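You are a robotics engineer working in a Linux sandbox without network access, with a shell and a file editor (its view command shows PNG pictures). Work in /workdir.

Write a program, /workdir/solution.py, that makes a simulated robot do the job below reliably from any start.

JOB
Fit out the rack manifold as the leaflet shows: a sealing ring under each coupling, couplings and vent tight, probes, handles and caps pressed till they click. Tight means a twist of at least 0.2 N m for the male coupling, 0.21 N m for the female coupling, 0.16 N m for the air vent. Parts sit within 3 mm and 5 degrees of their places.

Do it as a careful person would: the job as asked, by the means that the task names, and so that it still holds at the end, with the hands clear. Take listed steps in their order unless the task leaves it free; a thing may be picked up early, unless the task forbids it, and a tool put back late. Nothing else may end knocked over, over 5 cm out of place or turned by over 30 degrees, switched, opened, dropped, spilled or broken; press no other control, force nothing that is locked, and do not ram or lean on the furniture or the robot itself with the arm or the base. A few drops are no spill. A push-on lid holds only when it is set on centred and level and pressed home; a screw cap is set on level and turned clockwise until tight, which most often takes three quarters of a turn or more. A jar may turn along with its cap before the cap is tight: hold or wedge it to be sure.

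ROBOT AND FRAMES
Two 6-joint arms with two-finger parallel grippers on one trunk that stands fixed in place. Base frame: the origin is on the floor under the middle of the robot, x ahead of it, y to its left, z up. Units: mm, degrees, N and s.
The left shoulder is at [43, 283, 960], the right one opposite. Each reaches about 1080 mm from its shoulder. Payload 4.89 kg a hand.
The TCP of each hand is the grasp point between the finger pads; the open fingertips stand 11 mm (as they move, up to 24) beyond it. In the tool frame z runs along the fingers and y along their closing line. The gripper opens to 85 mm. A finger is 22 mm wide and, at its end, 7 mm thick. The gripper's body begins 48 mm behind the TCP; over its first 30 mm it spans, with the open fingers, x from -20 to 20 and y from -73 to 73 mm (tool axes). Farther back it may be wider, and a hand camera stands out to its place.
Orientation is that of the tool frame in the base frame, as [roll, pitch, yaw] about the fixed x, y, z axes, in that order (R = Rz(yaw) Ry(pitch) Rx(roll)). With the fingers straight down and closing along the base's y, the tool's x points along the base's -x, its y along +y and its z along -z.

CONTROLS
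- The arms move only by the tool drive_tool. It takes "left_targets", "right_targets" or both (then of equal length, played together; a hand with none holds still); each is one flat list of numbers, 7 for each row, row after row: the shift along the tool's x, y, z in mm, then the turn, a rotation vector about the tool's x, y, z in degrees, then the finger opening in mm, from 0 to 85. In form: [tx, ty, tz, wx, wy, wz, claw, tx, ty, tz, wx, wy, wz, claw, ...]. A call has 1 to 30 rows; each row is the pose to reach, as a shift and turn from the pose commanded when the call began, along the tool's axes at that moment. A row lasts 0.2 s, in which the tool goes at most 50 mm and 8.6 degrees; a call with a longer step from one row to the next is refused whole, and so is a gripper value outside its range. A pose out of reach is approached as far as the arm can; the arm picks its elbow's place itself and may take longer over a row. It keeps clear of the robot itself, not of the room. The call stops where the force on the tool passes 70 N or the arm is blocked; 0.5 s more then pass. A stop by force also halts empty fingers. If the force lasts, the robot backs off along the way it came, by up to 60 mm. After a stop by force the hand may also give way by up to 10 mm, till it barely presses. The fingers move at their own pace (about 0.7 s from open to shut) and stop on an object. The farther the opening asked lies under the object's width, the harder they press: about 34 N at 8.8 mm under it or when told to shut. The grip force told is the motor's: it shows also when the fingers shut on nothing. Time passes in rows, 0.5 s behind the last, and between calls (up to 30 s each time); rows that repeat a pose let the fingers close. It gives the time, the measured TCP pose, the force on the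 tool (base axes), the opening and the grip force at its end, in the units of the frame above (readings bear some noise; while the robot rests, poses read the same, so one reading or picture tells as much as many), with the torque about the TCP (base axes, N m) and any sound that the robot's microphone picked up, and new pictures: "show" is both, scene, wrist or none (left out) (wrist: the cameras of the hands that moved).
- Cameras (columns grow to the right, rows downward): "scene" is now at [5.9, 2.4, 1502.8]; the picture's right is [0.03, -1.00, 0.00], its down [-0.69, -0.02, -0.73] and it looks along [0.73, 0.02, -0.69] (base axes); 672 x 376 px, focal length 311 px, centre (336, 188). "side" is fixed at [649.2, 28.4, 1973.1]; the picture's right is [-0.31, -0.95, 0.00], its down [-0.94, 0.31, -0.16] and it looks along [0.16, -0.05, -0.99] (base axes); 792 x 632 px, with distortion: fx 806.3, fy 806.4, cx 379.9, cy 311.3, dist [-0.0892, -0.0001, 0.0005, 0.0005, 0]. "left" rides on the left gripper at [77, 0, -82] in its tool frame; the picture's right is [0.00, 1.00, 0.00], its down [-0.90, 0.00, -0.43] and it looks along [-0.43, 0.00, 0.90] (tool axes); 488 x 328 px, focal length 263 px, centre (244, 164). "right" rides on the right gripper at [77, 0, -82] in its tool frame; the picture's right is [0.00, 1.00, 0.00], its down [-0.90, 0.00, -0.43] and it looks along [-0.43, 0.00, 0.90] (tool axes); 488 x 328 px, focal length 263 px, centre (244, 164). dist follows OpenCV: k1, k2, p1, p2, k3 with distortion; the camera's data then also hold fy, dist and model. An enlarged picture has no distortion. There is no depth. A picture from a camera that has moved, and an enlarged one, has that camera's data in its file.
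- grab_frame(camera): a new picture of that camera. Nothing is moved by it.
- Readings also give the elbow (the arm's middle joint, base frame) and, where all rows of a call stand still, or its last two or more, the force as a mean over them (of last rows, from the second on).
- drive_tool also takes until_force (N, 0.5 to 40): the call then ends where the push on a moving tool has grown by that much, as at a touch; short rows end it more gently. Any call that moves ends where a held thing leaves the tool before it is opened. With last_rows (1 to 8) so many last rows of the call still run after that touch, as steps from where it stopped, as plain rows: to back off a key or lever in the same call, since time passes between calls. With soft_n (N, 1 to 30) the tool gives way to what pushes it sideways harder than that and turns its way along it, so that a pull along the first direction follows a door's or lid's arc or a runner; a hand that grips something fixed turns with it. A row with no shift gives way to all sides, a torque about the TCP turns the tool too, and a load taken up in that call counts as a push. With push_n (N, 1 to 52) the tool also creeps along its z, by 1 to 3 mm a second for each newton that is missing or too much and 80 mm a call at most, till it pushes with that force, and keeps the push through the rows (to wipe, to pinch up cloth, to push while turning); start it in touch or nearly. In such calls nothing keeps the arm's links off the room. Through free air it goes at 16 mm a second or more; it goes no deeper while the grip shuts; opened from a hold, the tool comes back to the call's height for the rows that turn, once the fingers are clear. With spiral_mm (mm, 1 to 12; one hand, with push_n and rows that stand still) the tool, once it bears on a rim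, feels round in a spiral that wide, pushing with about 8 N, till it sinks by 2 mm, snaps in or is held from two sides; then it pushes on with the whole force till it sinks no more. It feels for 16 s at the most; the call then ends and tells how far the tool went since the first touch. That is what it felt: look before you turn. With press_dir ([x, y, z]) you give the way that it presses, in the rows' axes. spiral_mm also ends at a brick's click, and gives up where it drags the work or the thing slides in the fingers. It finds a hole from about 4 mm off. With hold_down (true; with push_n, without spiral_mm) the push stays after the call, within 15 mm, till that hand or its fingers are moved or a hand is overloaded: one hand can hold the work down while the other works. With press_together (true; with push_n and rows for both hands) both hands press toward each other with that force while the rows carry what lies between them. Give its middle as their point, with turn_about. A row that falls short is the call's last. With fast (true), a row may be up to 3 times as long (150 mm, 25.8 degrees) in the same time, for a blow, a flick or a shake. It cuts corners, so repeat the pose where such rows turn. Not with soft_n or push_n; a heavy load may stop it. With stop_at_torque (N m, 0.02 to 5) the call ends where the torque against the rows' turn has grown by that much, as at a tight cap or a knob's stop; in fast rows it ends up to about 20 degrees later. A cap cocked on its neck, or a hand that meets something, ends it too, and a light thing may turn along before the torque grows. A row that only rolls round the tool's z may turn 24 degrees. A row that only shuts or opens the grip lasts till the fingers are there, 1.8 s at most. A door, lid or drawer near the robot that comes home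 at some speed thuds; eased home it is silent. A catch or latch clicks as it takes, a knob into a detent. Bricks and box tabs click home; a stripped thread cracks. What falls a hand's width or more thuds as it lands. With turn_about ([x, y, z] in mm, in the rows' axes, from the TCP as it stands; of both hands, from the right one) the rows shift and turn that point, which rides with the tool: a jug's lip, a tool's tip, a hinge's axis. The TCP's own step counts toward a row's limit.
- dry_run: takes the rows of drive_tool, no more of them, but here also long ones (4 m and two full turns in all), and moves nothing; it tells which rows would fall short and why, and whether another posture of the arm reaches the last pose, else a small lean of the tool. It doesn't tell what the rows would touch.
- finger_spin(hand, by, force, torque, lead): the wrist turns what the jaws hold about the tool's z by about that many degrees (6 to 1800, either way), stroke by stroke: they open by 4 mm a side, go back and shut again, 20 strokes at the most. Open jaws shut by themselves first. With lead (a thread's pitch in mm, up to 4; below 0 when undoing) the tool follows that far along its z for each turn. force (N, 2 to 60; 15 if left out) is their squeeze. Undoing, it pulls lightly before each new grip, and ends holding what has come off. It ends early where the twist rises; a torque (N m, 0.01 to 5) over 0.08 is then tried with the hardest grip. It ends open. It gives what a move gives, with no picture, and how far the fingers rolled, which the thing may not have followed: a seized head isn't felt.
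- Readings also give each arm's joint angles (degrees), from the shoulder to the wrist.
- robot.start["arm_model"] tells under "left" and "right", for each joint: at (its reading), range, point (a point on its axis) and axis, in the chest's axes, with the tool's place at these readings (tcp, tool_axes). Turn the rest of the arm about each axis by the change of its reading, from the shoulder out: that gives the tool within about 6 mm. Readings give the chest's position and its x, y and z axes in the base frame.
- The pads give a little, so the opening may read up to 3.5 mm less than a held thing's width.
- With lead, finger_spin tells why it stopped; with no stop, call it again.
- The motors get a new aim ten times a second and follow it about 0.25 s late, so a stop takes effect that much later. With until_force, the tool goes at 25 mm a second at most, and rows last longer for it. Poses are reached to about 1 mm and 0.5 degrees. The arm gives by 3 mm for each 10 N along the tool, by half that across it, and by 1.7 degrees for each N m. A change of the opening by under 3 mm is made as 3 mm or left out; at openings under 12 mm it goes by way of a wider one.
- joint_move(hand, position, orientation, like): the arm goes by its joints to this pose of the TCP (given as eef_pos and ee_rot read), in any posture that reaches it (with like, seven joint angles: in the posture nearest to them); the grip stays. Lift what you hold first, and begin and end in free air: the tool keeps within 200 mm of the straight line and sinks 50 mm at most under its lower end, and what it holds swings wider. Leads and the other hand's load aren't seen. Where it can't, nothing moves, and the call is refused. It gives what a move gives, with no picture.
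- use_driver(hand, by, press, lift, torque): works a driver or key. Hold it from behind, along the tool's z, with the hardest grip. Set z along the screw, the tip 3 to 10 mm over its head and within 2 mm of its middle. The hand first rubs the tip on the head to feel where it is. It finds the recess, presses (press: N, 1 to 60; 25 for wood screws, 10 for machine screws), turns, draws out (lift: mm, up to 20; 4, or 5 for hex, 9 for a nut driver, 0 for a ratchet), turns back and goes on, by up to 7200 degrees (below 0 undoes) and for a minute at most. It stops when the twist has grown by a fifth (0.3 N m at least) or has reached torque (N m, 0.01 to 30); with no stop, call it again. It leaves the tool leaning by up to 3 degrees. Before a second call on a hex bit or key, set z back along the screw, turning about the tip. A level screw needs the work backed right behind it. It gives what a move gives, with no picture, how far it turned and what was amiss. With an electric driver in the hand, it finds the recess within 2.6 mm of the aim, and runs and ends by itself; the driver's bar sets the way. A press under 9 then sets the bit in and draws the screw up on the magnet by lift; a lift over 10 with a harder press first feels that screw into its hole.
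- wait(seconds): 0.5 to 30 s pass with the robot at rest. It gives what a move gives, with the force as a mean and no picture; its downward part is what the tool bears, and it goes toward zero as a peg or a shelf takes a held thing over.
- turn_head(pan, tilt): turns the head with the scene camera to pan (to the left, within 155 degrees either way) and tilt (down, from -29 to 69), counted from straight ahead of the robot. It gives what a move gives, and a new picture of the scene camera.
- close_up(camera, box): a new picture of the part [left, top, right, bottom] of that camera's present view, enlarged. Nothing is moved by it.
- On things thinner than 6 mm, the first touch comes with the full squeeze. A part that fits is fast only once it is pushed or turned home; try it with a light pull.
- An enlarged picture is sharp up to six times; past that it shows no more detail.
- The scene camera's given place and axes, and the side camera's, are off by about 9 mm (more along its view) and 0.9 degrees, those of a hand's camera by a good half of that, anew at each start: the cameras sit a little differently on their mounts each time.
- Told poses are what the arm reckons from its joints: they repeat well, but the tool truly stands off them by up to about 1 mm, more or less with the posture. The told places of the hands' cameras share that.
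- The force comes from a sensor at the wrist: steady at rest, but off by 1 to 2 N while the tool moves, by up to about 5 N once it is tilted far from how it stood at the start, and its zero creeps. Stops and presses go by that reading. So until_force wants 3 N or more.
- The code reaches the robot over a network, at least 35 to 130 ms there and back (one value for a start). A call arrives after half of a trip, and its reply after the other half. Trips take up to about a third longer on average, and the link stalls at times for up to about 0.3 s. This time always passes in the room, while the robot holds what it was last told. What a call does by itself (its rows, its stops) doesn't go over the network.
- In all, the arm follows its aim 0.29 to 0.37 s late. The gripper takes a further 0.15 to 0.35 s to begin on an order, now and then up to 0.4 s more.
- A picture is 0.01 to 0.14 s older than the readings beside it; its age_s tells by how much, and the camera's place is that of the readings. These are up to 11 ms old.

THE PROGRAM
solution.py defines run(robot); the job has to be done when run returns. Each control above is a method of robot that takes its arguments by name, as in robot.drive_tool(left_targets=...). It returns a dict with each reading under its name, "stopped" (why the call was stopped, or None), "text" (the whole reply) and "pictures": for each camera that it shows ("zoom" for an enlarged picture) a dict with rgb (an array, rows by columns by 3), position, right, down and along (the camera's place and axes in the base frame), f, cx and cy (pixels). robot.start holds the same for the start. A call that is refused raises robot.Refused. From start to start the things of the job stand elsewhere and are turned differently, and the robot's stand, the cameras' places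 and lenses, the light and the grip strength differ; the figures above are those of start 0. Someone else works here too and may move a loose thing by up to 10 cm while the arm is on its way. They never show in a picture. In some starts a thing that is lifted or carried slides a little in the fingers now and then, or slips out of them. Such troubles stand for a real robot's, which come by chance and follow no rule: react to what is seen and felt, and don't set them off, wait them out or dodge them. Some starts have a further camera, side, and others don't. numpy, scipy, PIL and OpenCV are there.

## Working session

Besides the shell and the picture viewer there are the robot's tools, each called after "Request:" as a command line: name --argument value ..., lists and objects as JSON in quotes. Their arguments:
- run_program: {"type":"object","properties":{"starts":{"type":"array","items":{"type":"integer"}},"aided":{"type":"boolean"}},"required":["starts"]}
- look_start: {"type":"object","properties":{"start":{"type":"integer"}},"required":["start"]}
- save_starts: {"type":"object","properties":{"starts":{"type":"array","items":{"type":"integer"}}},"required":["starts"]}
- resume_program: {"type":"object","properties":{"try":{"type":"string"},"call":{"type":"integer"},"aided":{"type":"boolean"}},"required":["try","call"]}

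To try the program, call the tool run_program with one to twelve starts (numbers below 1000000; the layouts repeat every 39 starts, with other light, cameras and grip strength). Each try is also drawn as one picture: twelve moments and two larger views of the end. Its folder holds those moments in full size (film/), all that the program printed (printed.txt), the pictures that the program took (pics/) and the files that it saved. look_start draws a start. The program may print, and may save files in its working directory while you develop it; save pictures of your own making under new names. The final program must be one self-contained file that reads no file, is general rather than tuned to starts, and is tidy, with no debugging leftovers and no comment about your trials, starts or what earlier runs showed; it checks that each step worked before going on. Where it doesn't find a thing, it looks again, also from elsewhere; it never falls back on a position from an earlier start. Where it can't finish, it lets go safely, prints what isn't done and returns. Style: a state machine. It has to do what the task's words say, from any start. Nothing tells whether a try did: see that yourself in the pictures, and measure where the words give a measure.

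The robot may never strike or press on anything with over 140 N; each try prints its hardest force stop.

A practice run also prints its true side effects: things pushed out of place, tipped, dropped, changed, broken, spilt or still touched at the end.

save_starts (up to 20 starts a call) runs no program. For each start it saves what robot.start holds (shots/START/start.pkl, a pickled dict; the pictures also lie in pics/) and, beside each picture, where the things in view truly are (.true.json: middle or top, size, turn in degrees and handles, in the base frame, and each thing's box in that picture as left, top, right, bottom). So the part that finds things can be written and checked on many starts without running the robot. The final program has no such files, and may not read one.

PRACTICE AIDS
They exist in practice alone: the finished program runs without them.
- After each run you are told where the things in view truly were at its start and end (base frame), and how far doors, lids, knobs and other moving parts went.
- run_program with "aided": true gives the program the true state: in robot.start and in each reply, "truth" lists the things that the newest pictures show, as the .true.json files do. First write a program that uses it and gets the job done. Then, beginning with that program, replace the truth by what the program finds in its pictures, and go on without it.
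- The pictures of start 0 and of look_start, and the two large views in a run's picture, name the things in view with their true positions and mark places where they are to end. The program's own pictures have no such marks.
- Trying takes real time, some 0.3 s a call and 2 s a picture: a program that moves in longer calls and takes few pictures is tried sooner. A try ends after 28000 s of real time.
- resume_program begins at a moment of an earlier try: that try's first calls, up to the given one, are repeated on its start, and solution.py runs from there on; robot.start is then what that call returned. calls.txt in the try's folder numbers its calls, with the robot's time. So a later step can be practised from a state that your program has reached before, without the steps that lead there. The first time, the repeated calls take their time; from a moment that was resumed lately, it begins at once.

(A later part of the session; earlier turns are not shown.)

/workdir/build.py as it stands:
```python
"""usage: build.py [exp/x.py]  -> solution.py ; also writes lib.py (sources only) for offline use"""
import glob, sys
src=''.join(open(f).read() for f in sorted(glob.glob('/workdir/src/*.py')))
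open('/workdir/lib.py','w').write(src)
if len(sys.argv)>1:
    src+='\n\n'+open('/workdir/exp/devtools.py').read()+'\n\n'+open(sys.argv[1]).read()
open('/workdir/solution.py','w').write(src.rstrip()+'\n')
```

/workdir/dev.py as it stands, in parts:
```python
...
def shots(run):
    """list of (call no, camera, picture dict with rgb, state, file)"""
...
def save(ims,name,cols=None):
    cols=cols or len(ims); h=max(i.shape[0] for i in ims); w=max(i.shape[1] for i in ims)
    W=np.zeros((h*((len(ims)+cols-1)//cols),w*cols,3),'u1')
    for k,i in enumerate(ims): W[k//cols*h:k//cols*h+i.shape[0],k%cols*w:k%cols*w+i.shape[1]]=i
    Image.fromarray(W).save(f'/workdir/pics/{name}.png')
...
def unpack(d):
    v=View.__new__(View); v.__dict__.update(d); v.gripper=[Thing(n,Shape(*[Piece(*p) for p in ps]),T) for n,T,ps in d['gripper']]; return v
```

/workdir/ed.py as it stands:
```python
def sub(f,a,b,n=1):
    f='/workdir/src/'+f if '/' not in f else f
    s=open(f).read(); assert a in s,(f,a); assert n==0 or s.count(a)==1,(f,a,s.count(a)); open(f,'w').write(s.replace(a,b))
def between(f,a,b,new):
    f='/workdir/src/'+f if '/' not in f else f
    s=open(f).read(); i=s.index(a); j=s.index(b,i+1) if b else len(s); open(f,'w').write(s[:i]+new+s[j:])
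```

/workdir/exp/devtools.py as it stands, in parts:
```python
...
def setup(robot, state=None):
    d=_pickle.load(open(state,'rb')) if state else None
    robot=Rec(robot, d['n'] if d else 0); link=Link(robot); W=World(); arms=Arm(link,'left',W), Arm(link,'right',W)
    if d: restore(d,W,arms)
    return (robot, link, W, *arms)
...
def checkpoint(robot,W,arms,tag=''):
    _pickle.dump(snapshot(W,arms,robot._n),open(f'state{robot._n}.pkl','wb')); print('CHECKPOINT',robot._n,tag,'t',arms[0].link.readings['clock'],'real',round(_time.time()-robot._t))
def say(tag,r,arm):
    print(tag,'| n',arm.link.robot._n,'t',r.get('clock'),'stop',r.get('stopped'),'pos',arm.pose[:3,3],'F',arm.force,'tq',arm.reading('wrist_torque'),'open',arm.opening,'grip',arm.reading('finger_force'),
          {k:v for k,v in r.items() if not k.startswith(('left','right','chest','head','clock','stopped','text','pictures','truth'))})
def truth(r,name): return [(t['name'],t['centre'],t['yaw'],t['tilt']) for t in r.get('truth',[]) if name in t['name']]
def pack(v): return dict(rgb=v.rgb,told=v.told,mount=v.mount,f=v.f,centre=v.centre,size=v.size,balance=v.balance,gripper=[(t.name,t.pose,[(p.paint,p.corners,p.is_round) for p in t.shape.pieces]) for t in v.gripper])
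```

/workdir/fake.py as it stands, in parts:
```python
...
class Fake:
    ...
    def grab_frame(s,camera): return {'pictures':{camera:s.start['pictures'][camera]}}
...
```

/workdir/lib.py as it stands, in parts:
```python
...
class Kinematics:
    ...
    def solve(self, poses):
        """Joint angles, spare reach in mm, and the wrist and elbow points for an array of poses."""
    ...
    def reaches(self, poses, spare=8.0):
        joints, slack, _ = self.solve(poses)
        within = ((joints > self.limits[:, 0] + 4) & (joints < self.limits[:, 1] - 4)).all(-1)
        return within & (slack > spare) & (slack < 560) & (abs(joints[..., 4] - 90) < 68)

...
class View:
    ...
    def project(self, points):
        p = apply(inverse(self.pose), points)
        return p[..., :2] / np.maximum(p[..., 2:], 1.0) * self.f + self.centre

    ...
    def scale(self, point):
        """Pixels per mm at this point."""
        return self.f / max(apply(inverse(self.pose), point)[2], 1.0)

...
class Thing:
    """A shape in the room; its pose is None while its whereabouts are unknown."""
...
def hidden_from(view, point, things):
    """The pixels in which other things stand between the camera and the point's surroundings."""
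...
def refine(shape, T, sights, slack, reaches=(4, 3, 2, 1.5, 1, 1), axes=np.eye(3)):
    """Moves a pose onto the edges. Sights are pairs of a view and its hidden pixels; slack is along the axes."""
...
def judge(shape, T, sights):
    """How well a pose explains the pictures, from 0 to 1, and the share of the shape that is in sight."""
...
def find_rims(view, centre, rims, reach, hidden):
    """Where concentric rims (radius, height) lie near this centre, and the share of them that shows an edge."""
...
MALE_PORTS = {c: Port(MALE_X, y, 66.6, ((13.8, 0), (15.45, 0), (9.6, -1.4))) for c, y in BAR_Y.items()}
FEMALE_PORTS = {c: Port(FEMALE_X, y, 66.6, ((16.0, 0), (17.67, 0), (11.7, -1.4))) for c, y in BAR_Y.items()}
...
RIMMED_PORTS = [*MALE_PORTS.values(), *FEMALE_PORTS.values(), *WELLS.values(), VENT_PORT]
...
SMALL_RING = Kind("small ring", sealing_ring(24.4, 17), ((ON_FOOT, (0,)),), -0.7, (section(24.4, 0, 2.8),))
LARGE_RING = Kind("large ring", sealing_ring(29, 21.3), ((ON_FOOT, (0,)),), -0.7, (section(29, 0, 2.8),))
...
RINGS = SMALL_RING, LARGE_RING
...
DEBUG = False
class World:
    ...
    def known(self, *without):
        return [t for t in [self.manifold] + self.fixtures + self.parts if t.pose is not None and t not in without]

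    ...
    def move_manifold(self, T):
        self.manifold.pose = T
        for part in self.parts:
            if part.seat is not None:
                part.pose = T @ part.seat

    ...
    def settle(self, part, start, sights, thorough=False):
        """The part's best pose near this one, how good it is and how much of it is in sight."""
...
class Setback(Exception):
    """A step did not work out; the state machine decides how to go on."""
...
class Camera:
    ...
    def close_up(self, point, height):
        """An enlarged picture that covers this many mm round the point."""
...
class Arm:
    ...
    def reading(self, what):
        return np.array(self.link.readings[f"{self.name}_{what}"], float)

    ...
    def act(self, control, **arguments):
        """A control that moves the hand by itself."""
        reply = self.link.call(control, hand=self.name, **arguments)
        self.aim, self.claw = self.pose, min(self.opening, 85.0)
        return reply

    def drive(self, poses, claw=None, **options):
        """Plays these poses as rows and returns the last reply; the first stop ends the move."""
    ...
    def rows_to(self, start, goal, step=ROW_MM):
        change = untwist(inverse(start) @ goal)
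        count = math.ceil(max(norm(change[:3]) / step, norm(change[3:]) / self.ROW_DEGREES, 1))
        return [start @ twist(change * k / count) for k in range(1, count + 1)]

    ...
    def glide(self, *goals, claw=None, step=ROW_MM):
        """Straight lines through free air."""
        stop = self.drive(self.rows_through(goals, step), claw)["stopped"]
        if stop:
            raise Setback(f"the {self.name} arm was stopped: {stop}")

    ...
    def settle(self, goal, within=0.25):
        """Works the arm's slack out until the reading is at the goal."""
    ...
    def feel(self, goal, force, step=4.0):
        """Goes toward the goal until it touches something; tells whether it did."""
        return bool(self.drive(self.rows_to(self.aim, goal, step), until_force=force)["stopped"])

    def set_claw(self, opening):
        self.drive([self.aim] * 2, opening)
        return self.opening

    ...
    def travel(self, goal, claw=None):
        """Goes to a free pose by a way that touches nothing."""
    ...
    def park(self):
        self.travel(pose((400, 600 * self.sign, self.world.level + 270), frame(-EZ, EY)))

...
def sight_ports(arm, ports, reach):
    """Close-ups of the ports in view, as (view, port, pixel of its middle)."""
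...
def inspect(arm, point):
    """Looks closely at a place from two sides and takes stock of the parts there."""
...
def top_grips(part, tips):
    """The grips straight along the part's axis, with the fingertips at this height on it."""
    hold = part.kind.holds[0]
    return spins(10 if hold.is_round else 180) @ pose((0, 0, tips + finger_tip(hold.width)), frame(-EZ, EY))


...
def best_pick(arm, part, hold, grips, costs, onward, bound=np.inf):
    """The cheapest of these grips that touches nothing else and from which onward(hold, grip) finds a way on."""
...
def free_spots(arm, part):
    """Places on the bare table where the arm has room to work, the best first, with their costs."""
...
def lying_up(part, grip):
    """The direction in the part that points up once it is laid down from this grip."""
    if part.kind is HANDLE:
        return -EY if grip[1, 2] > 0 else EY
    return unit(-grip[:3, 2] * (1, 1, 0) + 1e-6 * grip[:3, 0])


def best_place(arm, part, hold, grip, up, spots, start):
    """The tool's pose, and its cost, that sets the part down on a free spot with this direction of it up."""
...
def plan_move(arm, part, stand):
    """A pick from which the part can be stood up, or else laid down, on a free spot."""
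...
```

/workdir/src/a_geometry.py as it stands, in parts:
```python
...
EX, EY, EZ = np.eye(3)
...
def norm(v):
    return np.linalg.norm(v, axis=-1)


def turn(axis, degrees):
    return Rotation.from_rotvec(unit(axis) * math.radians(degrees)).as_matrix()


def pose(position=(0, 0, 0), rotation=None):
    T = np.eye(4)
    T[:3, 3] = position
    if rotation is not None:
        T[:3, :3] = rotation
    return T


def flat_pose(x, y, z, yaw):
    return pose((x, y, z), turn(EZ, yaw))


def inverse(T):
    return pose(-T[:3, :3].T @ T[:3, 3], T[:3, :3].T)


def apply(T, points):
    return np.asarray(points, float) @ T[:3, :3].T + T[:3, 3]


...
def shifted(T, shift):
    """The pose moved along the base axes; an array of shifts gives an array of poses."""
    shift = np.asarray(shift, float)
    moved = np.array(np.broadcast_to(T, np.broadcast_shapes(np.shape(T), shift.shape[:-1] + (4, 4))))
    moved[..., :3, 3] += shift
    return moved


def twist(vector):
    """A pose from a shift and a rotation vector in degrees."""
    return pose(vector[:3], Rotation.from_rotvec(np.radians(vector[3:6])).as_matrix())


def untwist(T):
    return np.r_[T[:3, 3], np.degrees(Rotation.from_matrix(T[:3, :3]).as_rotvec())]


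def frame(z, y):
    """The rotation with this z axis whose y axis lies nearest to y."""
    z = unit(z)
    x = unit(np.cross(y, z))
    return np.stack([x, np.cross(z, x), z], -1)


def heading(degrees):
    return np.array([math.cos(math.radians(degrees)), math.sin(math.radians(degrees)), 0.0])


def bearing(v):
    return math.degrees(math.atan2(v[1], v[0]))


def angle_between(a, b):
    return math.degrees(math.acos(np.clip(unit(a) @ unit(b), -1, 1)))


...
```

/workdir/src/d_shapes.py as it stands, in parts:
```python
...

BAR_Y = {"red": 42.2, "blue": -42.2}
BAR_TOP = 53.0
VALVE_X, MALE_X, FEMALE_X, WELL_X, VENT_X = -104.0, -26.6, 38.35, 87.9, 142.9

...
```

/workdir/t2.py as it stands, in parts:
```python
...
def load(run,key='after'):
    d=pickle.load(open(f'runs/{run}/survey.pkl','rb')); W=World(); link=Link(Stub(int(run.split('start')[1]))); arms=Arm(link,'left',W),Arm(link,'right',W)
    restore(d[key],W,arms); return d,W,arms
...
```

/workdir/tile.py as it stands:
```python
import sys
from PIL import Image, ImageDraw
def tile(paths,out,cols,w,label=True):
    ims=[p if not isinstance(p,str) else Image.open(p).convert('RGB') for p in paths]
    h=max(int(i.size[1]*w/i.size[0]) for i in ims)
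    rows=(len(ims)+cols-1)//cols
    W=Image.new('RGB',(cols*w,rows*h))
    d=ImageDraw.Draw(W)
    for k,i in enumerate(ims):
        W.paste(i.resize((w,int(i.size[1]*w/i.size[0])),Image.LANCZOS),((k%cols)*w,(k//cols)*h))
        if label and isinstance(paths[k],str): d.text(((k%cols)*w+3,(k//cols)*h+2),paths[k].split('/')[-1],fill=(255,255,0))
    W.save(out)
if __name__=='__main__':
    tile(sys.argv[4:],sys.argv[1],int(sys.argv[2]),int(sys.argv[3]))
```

```bash
cd /workdir && cat > src/l_handling.py <<'E'


# ---------------------------------------------------------------------------
# Taking parts and setting them down
# ---------------------------------------------------------------------------

def is_where_expected(arm, part):
    view = arm.camera.close_up(part.middle, 100)
    sights = arm.world.sights([view], part.middle, part)
    if not sights or judge(part.shape, part.pose, sights)[1] < 0.3:
        return True
    T, quality, _ = arm.world.settle(part, part.pose, sights)
    moved = norm(view.project(apply(T, part.shape.middle)) - view.project(part.middle)) / view.scale(part.middle)
    if DEBUG: print('   pre-grasp', part.name, 'q %.2f moved %.1f' % (quality, moved), 'turn %.1f' % angle_between(T[:3, 2], part.pose[:3, 2]))
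    return quality > 0.3 and moved < 3 and angle_between(T[:3, 2], part.pose[:3, 2]) < 10


def measure_load(arm, part):
    """Looks at the held part and brings its pose in the hand up to date; returns how far its ends had shifted."""
    before = arm.pose @ arm.load.pose
    view = arm.camera.close_up(apply(before, part.shape.middle), 2 * part.shape.radius + 20)
    view.gripper = view.gripper[:2]
    sights = [(view, hidden_from(view, apply(before, part.shape.middle), []))]
    closing = arm.pose[:3, 1]
    axes = frame(before[:3, 2], closing) if abs(before[:3, 2] @ closing) < 0.5 else arm.pose[:3, :3]
    T = refine(part.shape, before, sights, (2, 0.5, 2, 1, 6, 15), axes=axes)
    quality = judge(part.shape, T, sights)[0]
    if DEBUG: print('   in hand', part.name, 'q %.2f' % quality, 'open', arm.opening, 'shift', (apply(T, part.shape.middle) - apply(before, part.shape.middle)) @ arm.pose[:3, :3], 'axis', (T[:3, 2] - before[:3, 2]) @ arm.pose[:3, :3] * 57.3); arm.last = (view, T)
    if quality < 0.25:
        raise Setback(f"the {part.name} is not in the fingers as it was taken")
    arm.load.pose = inverse(arm.pose) @ T
    ends = [(0, 0, 0), (0, 0, part.shape.high[2])]
    return norm(apply(T, ends) - apply(before, ends)).max()


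def take(arm, part, pick):
    T = part.pose @ pick.grip
    above = shifted(T, 60 * pick.way_out)
    arm.travel(above, pick.opening)
    if not is_where_expected(arm, part):
        raise Setback(f"the {part.name} has been moved")
    arm.glide(shifted(T, 40 * pick.way_out))
    if arm.feel(T, 7, 5.0):
        arm.glide(above)
        raise Setback(f"the fingers met something on their way to the {part.name}")
    arm.settle(T)
    width = arm.set_claw(pick.hold.width - (2 if part.kind in RINGS else 9))
    if DEBUG: print('   grip', part.name, 'width', width, 'of', pick.hold.width, 'force', arm.reading('finger_force'), 'F', arm.force)
    if not -3.5 < width - pick.hold.width < 2:
        arm.set_claw(pick.opening)
        arm.glide(above)
        raise Setback(f"the fingers did not close on the {part.name}")
    held = inverse(arm.pose) @ part.pose
    held[1, 3] -= apply(held, pick.hold.middle)[1]
    arm.load, part.pose = Thing(part.name, part.shape, held), None
    arm.glide(shifted(T, 10 * pick.way_out), step=5.0)
    arm.glide(above, step=25.0)
    measure_load(arm, part)


def let_go(arm, part, gap=7.0):
    """Opens the fingers and takes them straight up, clear of the part."""
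    part.pose, arm.load = arm.pose @ arm.load.pose, None
    arm.set_claw(min(arm.opening + 2 * gap, 85))
    arm.aim = arm.pose
    top = apply(part.pose, part.shape.corners)[:, 2].max()
    arm.glide(shifted(arm.aim, 8 * EZ), step=8.0)
    arm.glide(shifted(arm.aim, max(top + 32 - arm.aim[2, 3], 10) * EZ), step=25.0)


def set_down(arm, part, hold, stand):
    grip = inverse(arm.load.pose)
    place = best_place(arm, part, hold, grip, EZ if stand else lying_up(part, grip), free_spots(arm, part), arm.aim)
    if place is None:
        raise Setback(f"there is no place to set the {part.name} down")
    T = place[0]
    arm.travel(shifted(T, 35 * EZ))
    measure_load(arm, part)
    arm.glide(shifted(T, 5 * EZ))
    touched = arm.feel(shifted(T, -4 * EZ), 3.5, 1.0)
    if DEBUG: print('   set down', part.name, touched, 'dz %.1f' % (arm.pose[2, 3] - T[2, 3]), 'F', arm.force, 'tilt %.0f' % angle_between(T[:3, 2], -EZ), T[:3, 3])
    let_go(arm, part)


def upright(part):
    """The part's pose without the little lean that its measurement has."""
    return pose(part.middle, frame(EZ, part.pose[:3, 1])) @ pose(-part.shape.middle)


def sight_port(arm, port, reach=5.0):
    """Where the port lies, seen from where the camera is."""
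    world = arm.world
    centre = world.place(port)
    view = arm.camera.close_up(centre, 2 * (port.rims[1][0] + reach) + 8)
    return find_rims(view, centre, port.rims, reach, hidden_from(view, centre, world.known(world.manifold)))
E
cat > exp/e6.py <<'E'
def tr(robot,cam,name):
    r=robot.grab_frame(camera=cam); print('   truth',truth(r,name))
def top_take(arm,part,tips=None):
    part.pose=upright(part); tips=part.kind.tips if tips is None else tips
    g=top_grips(part,tips); pick=best_pick(arm,part,part.kind.holds[0],g,np.zeros(len(g)),lambda h,g:0.)
    take(arm,part,pick)
def hover(arm,port,rolls=(0,)):
    W=arm.world; c=W.place(port); found=[]
    P=np.array([pose(c+115*EZ,frame(-EZ,heading(a))) for a in range(0,360,10)])
    q6=arm.model.solve(P)[0][:,5]
    for roll in rolls:
        T=P[np.argmin(abs(q6-roll))]; arm.travel(T); at,sup=sight_port(arm,port); found.append(at); print('   port',roll,at-c,round(sup,2))
    return np.mean(found,0)
def over(arm,at,dz):
    """tool pose that has the load's foot at at+dz"""
    T=arm.aim; return shifted(T,at+dz*EZ-apply(T@arm.load.pose,(0,0,0)))
def run(robot):
    robot,link,W,L,R=setup(robot,'/workdir/runs/012_start0/state202.pkl'); arms=(L,R); t0=_time.time()
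    # calibration data
    out=[]; M=W.manifold.pose
    for x,y,h,roll,tilt in ((-10,-42,150,0,0),(110,42,150,90,0),(110,-42,130,-90,20),(0,42,130,150,20),(50,0,80,-150,0),(50,0,140,30,-25)):
        spot=apply(M,(x,y,66)); Rm=turn(EX,tilt)@frame(-EZ,heading(bearing(spot-L.base)+90+roll)); T=pose(spot-h*Rm[:,2],Rm)
        if L.model.reaches(T): L.travel(T,85); out+=[(pack(v),(p.x,p.y,p.z),px) for v,p,px in sight_ports(L,RIMMED_PORTS,5)]
    _pickle.dump(out,open('bundle.pkl','wb'))
    rings=[p for p in W.parts if p.kind is SMALL_RING]+[p for p in W.parts if p.kind is LARGE_RING]
    for ring,port in zip(rings,[*MALE_PORTS.values(),*FEMALE_PORTS.values()]):
        inspect(L,ring.middle); ring.pose[2,3]=W.level+20; top_take(L,ring)
        at=hover(L,port,(100,-80))
        T=over(L,at,1.3); L.travel(shifted(T,15*EZ)); L.glide(shifted(T,3*EZ)); L.settle(T); let_go(L,ring,2.5)
        ring.seat=pose(port.top-1.4*EZ); W.move_manifold(W.manifold.pose); tr(robot,'left','ring')
    L.park(); checkpoint(robot,W,arms,'rings')
    part=W.parts[1]
    for k in range(3):
        inspect(R,part.middle); print(part.name,part.middle,part.pose[:3,2],part.quality); tr(robot,'right','male')
        if part.pose[2,2]>0.98: break
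        pick=plan_move(R,part,True); stand=pick is not None; pick=pick or plan_move(R,part,False)
        take(R,part,pick); set_down(R,part,pick.hold,stand)
    top_take(R,part)
    at=hover(R,MALE_PORTS['blue'],(100,-80)); T=over(R,at,0); R.travel(shifted(T,15*EZ)); measure_load(R,part); T=over(R,at,0); R.settle(shifted(T,4*EZ))
    checkpoint(robot,W,arms,'over port'); print('T',T[:3,3])
    r=R.drive(R.rows_to(R.aim,shifted(T,-14*EZ),1.0),until_force=5); say('down',r,R); print(r['text'][-400:]); tr(robot,'right','male')
E
python3 build.py exp/e6.py
```

```text
(no output)
```

Request:
resume_program --try "runs/012_start0" --call 202 --aided true

```text
start 0: the program ran to its end; ended at 561 s after 275 calls; force stops 0; side effects: mf blue male is still touched; picture: runs/013_start0/film.png
truly, at the start (base frame, mm): rack manifold middle [790.0, 17.0, 777.0], turned -90.0 degrees; small sealing ring middle [701.0, 271.0, 761.0], turned -84.0 degrees; large sealing ring middle [695.0, 326.0, 761.0], turned -84.0 degrees; small sealing ring middle [763.0, 278.0, 761.0], turned -84.0 degrees; large sealing ring middle [756.0, 333.0, 761.0], turned -84.0 degrees; male coupling middle [915.0, -64.0, 752.0], turned 124.0 degrees; small dust cap middle [615.0, -246.0, 750.0], turned 22.0 degrees; female coupling middle [842.0, -290.0, 764.0], turned -27.0 degrees; large dust cap middle [976.0, -380.0, 747.0], turned 54.0 degrees; temperature probe middle [937.0, 214.0, 749.0], turned -119.0 degrees; valve handle middle [940.0, 299.0, 747.0], turned -136.0 degrees; male coupling middle [727.0, -285.0, 762.0], turned 163.0 degrees; small dust cap middle [940.0, -131.0, 750.0], turned 136.0 degrees; female coupling middle [831.0, -204.0, 764.0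], turned -111.0 degrees; large dust cap middle [925.0, -236.0, 747.0], turned -154.0 degrees; temperature probe middle [821.0, 268.0, 759.0], turned 171.0 degrees
truly, at the end (base frame, mm): rack manifold middle [790.0, 17.0, 777.0], turned -90.0 degrees; small sealing ring middle [748.0, 45.0, 806.0], turned -134.0 degrees; large sealing ring middle [748.0, -20.0, 806.0], turned -135.0 degrees; small sealing ring middle [832.0, 45.0, 806.0], turned -137.0 degrees; large sealing ring middle [832.0, -20.0, 806.0], turned -136.0 degrees; male coupling middle [748.0, 45.0, 829.0], turned 80.0 degrees; small dust cap middle [615.0, -246.0, 750.0], turned 22.0 degrees; female coupling middle [842.0, -290.0, 764.0], turned -27.0 degrees; large dust cap middle [976.0, -380.0, 747.0], turned 54.0 degrees; temperature probe middle [937.0, 214.0, 749.0], turned -119.0 degrees; valve handle middle [940.0, 299.0, 747.0], turned -136.0 degrees; male coupling middle [727.0, -285.0, 762.0], turned 163.0 degrees; small dust cap middle [940.0, -131.0, 750.0], turned 136.0 degrees; female coupling middle [831.0, -204.0, 764.0], turned -111.0 degrees; large dust cap middle [925.0, -236.0, 747.0], turned -154.0 degrees; temperature probe middle [821.0, 268.0, 759.0], turned 171.0 degrees
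0.57]
   set down blue male coupling True dz -0.7 F [0.8 0.4 1.1] tilt 10 [523.84  12.33 770.22]
blue male coupling [519.55   0.73 753.01] [ 0.34  0.93 -0.13] 0.6218849732989402
   truth [('male coupling', [519.0, -1.0, 752.0], 71.0, 94), ('female coupling', [842.0, -290.0, 764.0], -27.0, 90), ('male coupling', [727.0, -285.0, 762.0], 163.0, 94), ('female coupling', [831.0, -204.0, 764.0], -111.0, 90)]
   pre-grasp blue male coupling q 0.77 moved 1.4 turn 6.2
   grip blue male coupling width 22.6 of 22 force 30.4 F [0.8 1.2 0.5]
   in hand blue male coupling q 0.63 open 22.6 shift [ 0.65 -0.34  1.1 ] axis [-2.01 -0.16 -4.88]
   in hand blue male coupling q 0.30 open 22.6 shift [-0.97  0.44 -1.  ] axis [-0.55  0.12 -1.14]
   set down blue male coupling True dz 1.7 F [ 2.3 -1.1  1.5] tilt 65 [536.62  -7.44 787.93]
blue male coupling [521.26   2.06 767.89] [-0.02 -0.03  1.  ] 0.7731986431132114
   truth [('male coupling', [521.0, 0.0, 769.0], -26.0, 0), ('female coupling', [842.0, -290.0, 764.0], -27.0, 90), ('male coupling', [727.0, -285.0, 762.0], 163.0, 94), ('female coupling', [831.0, -204.0, 764.0], -111.0, 90)]
   pre-grasp blue male coupling q 0.74 moved 0.5 turn 2.4
   grip blue male coupling width 22.9 of 22 force 27.4 F [ 2.  -0.2  0. ]
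   in hand blue male coupling q 0.55 open 22.9 shift [ 0.43  1.08 -0.42] axis [1.94 0.11 0.03]
   port 100 [-0.64 -0.91  0.  ] 0.56
   port -80 [-0.77  0.2   0.  ] 0.6
   in hand blue male coupling q 0.58 open 22.9 shift [-1.34 -0.84 -0.76] axis [0.44 0.15 0.02]
CHECKPOINT 475 over port t 557.4 real 276
T [748.82  44.58 857.17]
down | n 476 t 560.4 stop stopped in row 12 (right hand): the force on the tool changed by as much as was asked; the commanded pose now lies on the row's line, as far along as the tool got pos [748.1  45.6 851.5] F [-1.1  2.9 -2. ] tq [ 0.01  0.13 -0.01] open 22.9 grip 26.9 {}
]
right_elbow: [369.9, -268.9, 1208.0]
right joints allow a turn about the tool's z of: [250.0, -100.0]
chest position: [0.0, -0.1, 960.0]
chest axes: [[1.0, 0.0, 0.0], [0.0, 1.0, -0.0001], [0.0, 0.0001, 1.0]]
head pan, tilt: [1.5, 43.3]
stopped in row 12 (right hand): the force on the tool changed by as much as was asked; the commanded pose now lies on the row's line, as far along as the tool got
   truth [('male coupling', [748.0, 45.0, 829.0], 80.0, 0), ('female coupling', [842.0, -290.0, 764.0], -27.0, 90), ('male coupling', [727.0, -285.0, 762.0], 163.0, 94), ('female coupling', [831.0, -204.0, 764.0], -111.0, 90)]
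```

```bash
cd /workdir && grep -v "truth\|identify" runs/013_start0/printed.txt | head -42 | cut -c1-170; cat > t3.py <<'E'
from t2 import *
d,W,arms=load('012_start0')
S=[(unpack(v),p,px) for v,p,px in pickle.load(open('runs/013_start0/bundle.pkl','rb'))+d['left']]
ports=sorted({p for v,p,px in S}); print(len(S),[(p,sum(q==p for v,q,px in S)) for p in ports])
m=d['after']['left'][0]; M=W.manifold.pose
def res(x):
    mount=m@twist(x[:6]); T=M@flat_pose(x[6],x[7],0,x[8]); out=[]
    xs=dict(zip((-26.6,38.35,87.9,142.9),np.r_[0,x[9:12]])); zs=dict(zip((66.6,74.0,64.0),(x[13],0,x[14])))
    for v,p,px in S:
        v.mount=mount; P=apply(T,(p[0]+xs[p[0]],p[1]+np.sign(p[1])*x[12],p[2]+zs[p[2]])); out.append((v.project(P)-px)/v.scale(P))
    return np.concatenate(out+[0.003*x])
f=least_squares(res,np.zeros(15),loss='soft_l1',f_scale=0.3); print(untwist(m@twist(f.x[:6])),f.x[6:9],'dx',f.x[9:12],'dy',f.x[12],'dz',f.x[13:],np.percentile(abs(f.fun),[50,80,95]))
print(np.sqrt(np.diag(np.linalg.inv(f.jac.T@f.jac)))*0.25)
E
python3 t3.py
```

```text
   pre-grasp green small ring q 0.97 moved 0.4 turn 1.8
   grip green small ring width 24.4 of 24.4 force 18.3 F [-0.2 -0.3  1.5]
   in hand green small ring q 0.93 open 24.4 shift [-0.28  0.41  0.03] axis [1.84 0.01 0.03]
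   port 100 [-0.92 -1.42  0.  ] 0.88
   port -80 [-0.72 -1.48  0.  ] 0.89
   pre-grasp green small ring q 0.97 moved 0.4 turn 1.7
   grip green small ring width 24.1 of 24.4 force 19.5 F [-0.8  0.2  1. ]
   in hand green small ring q 0.87 open 24.1 shift [-0.24  0.56 -0.7 ] axis [1.94 0.   0.04]
   port 100 [-0.33 -1.82  0.  ] 0.88
   port -80 [-0.57 -2.16  0.  ] 0.88
   pre-grasp orange large ring q 0.95 moved 0.6 turn 0.7
   grip orange large ring width 28.5 of 29 force 18.8 F [-0.9 -0.1  1.5]
   in hand orange large ring q 0.96 open 28.5 shift [-0.58  0.5  -0.17] axis [ 2.03 -0.09  0.05]
   port 100 [-0.41 -1.34  0.  ] 0.9
   port -80 [-0.46 -1.8   0.  ] 0.91
   pre-grasp orange large ring q 0.95 moved 0.6 turn 0.4
   grip orange large ring width 28.5 of 29 force 19.1 F [-0.4  0.   0.7]
   in hand orange large ring q 0.86 open 28.5 shift [-0.32  0.18  0.15] axis [ 1.53 -0.15  0.02]
   port 100 [ 0.01 -1.87  0.  ] 0.9
   port -80 [ 0.04 -2.4   0.  ] 0.92
CHECKPOINT 387 rings t 448.3 real 202
blue male coupling [915.34 -62.29 750.29] [-0.57  0.82 -0.06] 0.7364584836481537
   pre-grasp blue male coupling q 0.76 moved 0.7 turn 0.1
   grip blue male coupling width 22.9 of 22 force 29.1 F [1.3 0.5 0.9]
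   in hand blue male coupling q 0.71 open 22.9 shift [-0.31 -0.21 -0.98] axis [ 0.02 -0.35 -0.09]
   in hand blue male coupling q 0.74 open 22.9 shift [-0.06  0.65 -0.59] axis [ 0.11 -0.34 -0.57]
   set down blue male coupling True dz -0.7 F [0.8 0.4 1.1] tilt 10 [523.84  12.33 770.22]
blue male coupling [519.55   0.73 753.01] [ 0.34  0.93 -0.13] 0.6218849732989402
   pre-grasp blue male coupling q 0.77 moved 1.4 turn 6.2
   grip blue male coupling width 22.6 of 22 force 30.4 F [0.8 1.2 0.5]
   in hand blue male coupling q 0.63 open 22.6 shift [ 0.65 -0.34  1.1 ] axis [-2.01 -0.16 -4.88]
   in hand blue male coupling q 0.30 open 22.6 shift [-0.97  0.44 -1.  ] axis [-0.55  0.12 -1.14]
   set down blue male coupling True dz 1.7 F [ 2.3 -1.1  1.5] tilt 65 [536.62  -7.44 787.93]
blue male coupling [521.26   2.06 767.89] [-0.02 -0.03  1.  ] 0.7731986431132114
   pre-grasp blue male coupling q 0.74 moved 0.5 turn 2.4
   grip blue male coupling width 22.9 of 22 force 27.4 F [ 2.  -0.2  0. ]
   in hand blue male coupling q 0.55 open 22.9 shift [ 0.43  1.08 -0.42] axis [1.94 0.11 0.03]
   port 100 [-0.64 -0.91  0.  ] 0.56
   port -80 [-0.77  0.2   0.  ] 0.6
   in hand blue male coupling q 0.58 open 22.9 shift [-1.34 -0.84 -0.76] axis [0.44 0.15 0.02]
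CHECKPOINT 475 over port t 557.4 real 276
T [748.82  44.58 857.17]
41 [((-26.6, -42.2, 66.6), 8), ((-26.6, 42.2, 66.6), 8), ((38.35, -42.2, 66.6), 8), ((38.35, 42.2, 66.6), 8), ((87.9, -42.2, 74.0), 3), ((87.9, 42.2, 74.0), 3), ((142.9, 42.2, 64.0), 3)]
[ -0.4    1.92 -10.83  -0.58  -0.24  -0.02] [ 1.84 -0.28  0.17] dx [-0.14  0.19  0.  ] dy -0.2962144442895607 dz [-0.25  0.09] [0.05 0.11 0.31]
[0.3  0.29 0.38 0.07 0.07 0.09 0.11 0.06 0.1  0.16 0.23 0.41 0.09 0.23 0.4 ]
```

```bash
cd /workdir && python3 - <<'E'
from ed import *
sub('d_shapes.py','BAR_Y = {"red": 42.2, "blue": -42.2}','BAR_Y = {"red": 42.0, "blue": -42.0}')
sub('d_shapes.py','-104.0, -26.6, 38.35, 87.9, 142.9','-104.0, -26.7, 38.2, 88.1, 142.9')
sub('f_parts.py','66.6','66.4',0)
E
cat > zo.py <<'E'
"""zo.py RUN first last [cols] : contact sheet of the pictures with call numbers in a range"""
from dev import *
import sys
S=[s for s in shots('runs/'+sys.argv[1]) if int(sys.argv[2])<=s[0]<=int(sys.argv[3])]
ims=[]
for n,c,p,st,f in S:
    im=cv2.resize(p['rgb'],(488,328)); cv2.putText(im,str(n),(4,18),0,0.6,(255,255,0),2); ims.append(im)
save(ims,'m1',int(sys.argv[4]) if len(sys.argv)>4 else 4); print([s[0] for s in S])
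E
ls runs/013_start0/pics | head -3; python3 zo.py 013_start0 430 477
```

```text
235_scene.json
235_scene.png
236_left.json
[438, 440, 447, 448, 450, 451, 452, 454, 466, 468, 471, 473, 477]
```

View /workdir/pics/m1.png

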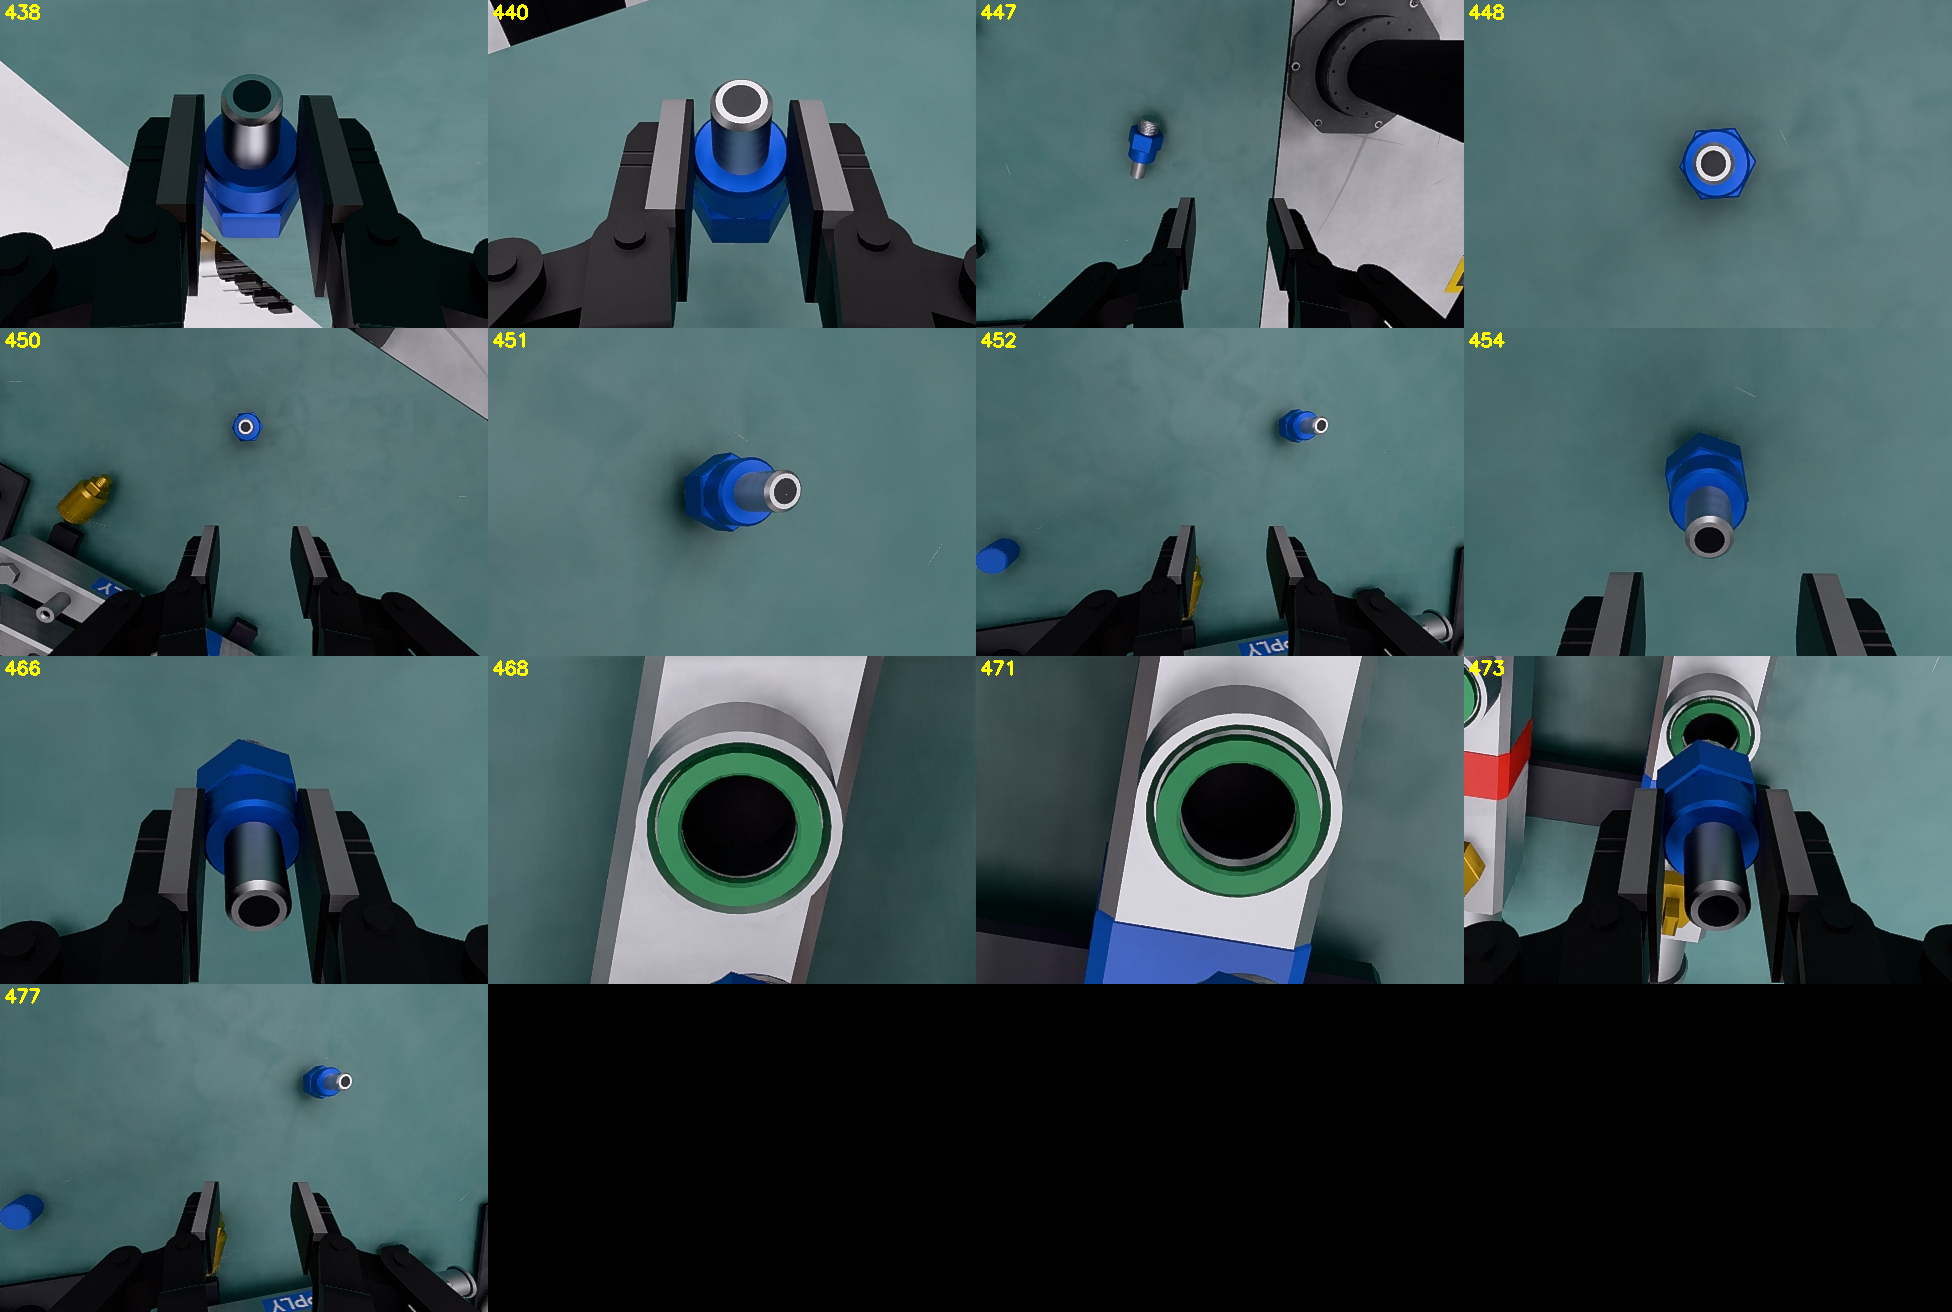

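```bash
cd /workdir
python3 - <<'E'
s=open('/workdir/exp/e6.py').read()
open('/workdir/exp/common.py','w').write(s[:s.index('def run')]+'''def tail(r): return r['text'].split('head pan, tilt')[-1].split('\\n',1)[-1][:330]
''')
s=open('/workdir/build.py').read().replace("+'\\n\\n'+open(sys.argv[1]).read()","+'\\n\\n'+open('/workdir/exp/common.py').read()+'\\n\\n'+open(sys.argv[1]).read()")
open('/workdir/build.py','w').write(s)
E
cat > exp/e7.py <<'E'
def run(robot):
    robot,link,W,L,R=setup(robot,'/workdir/runs/013_start0/state475.pkl'); arms=(L,R); robot._n+=2; R.aim=R.pose
    for by in (180,360,720,720):
        r=R.act('finger_spin',by=by,force=25,torque=0.3,lead=1.5); say('spin',r,R); print(tail(r)); r=robot.grab_frame(camera='right'); print(truth(r,'male')[:1],truth(r,'manif'),R.reading('joint angles')[-1])
E
python3 build.py exp/e7.py
```

```text
(no output)
```

Request:
resume_program --try "runs/013_start0" --call 477 --aided true

```text
start 0: the program ran to its end; ended at 673 s after 12 calls; force stops 0; side effects: none; picture: runs/014_start0/film.png
truly, at the start (base frame, mm): rack manifold middle [790.0, 17.0, 777.0], turned -90.0 degrees; small sealing ring middle [701.0, 271.0, 761.0], turned -84.0 degrees; large sealing ring middle [695.0, 326.0, 761.0], turned -84.0 degrees; small sealing ring middle [763.0, 278.0, 761.0], turned -84.0 degrees; large sealing ring middle [756.0, 333.0, 761.0], turned -84.0 degrees; male coupling middle [915.0, -64.0, 752.0], turned 124.0 degrees; small dust cap middle [615.0, -246.0, 750.0], turned 22.0 degrees; female coupling middle [842.0, -290.0, 764.0], turned -27.0 degrees; large dust cap middle [976.0, -380.0, 747.0], turned 54.0 degrees; temperature probe middle [937.0, 214.0, 749.0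], turned -119.0 degrees; valve handle middle [940.0, 299.0, 747.0], turned -136.0 degrees; male coupling middle [727.0, -285.0, 762.0], turned 163.0 degrees; small dust cap middle [940.0, -131.0, 750.0], turned 136.0 degrees; female coupling middle [831.0, -204.0, 764.0], turned -111.0 degrees; large dust cap middle [925.0, -236.0, 747.0], turned -154.0 degrees; temperature probe middle [821.0, 268.0, 759.0], turned 171.0 degrees
truly, at the end (base frame, mm): rack manifold middle [790.0, 17.0, 777.0], turned -90.0 degrees; small sealing ring middle [748.0, 44.0, 806.0], turned -134.0 degrees; large sealing ring middle [748.0, -20.0, 806.0], turned -135.0 degrees; small sealing ring middle [832.0, 45.0, 806.0], turned -137.0 degrees; large sealing ring middle [832.0, -20.0, 806.0], turned -136.0 degrees; male coupling middle [748.0, 45.0, 825.0], turned -71.0 degrees; small dust cap middle [615.0, -246.0, 750.0], turned 22.0 degrees; female coupling middle [842.0, -290.0, 764.0], turned -27.0 degrees; large dust cap middle [976.0, -380.0, 747.0], turned 54.0 degrees; temperature probe middle [937.0, 214.0, 749.0], turned -119.0 degrees; valve handle middle [940.0, 299.0, 747.0], turned -136.0 degrees; male coupling middle [727.0, -285.0, 762.0], turned 163.0 degrees; small dust cap middle [940.0, -131.0, 750.0], turned 136.0 degrees; female coupling middle [831.0, -204.0, 764.0], turned -111.0 degrees; large dust cap middle [925.0, -236.0, 747.0], turned -154.0 degrees; temperature probe middle [821.0, 268.0, 759.0], turned 171.0 degrees
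spin | n 482 t 570.8 stop None pos [748.1  44.1 852.5] F [0.7 0.  0.2] tq [0.   0.09 0.01] open 34.4 grip 0.0 {'fingers rolled': 180.0, 'strokes': 2}
fingers rolled: 180.0
strokes: 2
[('male coupling', [748.0, 45.0, 829.0], -100.0, 0)] [('rack manifold', [790.0, 17.0, 777.0], -90.0, 0)] 104.7
spin | n 484 t 599.8 stop None pos [747.8  44.5 851.6] F [1.  0.2 1.2] tq [-0.04  0.13  0.02] open 34.4 grip 0.0 {'fingers rolled': 360.0, 'strokes': 3}
fingers rolled: 360.0
strokes: 3
[('male coupling', [748.0, 45.0, 828.0], -100.0, 0)] [('rack manifold', [790.0, 17.0, 777.0], -90.0, 0)] 104.5
spin | n 486 t 660.1 stop the twist at the wrist rose to the torque asked for pos [748.1  45.  849.6] F [ 0.2 -0.2  0.4] tq [0.01 0.01 0.02] open 34.4 grip 0.0 {'fingers rolled': 668.0, 'strokes': 6}
fingers rolled: 668.0
strokes: 6
stopped: the twist at the wrist rose to the torque asked for
[('male coupling', [748.0, 45.0, 825.0], -71.0, 0)] [('rack manifold', [790.0, 17.0, 777.0], -90.0, 0)] 31.0
spin | n 488 t 672.6 stop the twist at the wrist rose to the torque asked for pos [748.2  45.  849.6] F [1.  0.1 0.2] tq [-0.02  0.13  0.02] open 34.4 grip 0.1 {'fingers rolled': 0.0, 'strokes': 2}
fingers rolled: 0.0
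strokes: 2
stopped: the twist at the wrist rose to the torque asked for
[('male coupling', [748.0, 45.0, 825.0], -71.0, 0)] [('rack manifold', [790.0, 17.0, 777.0], -90.0, 0)] 31.6
```

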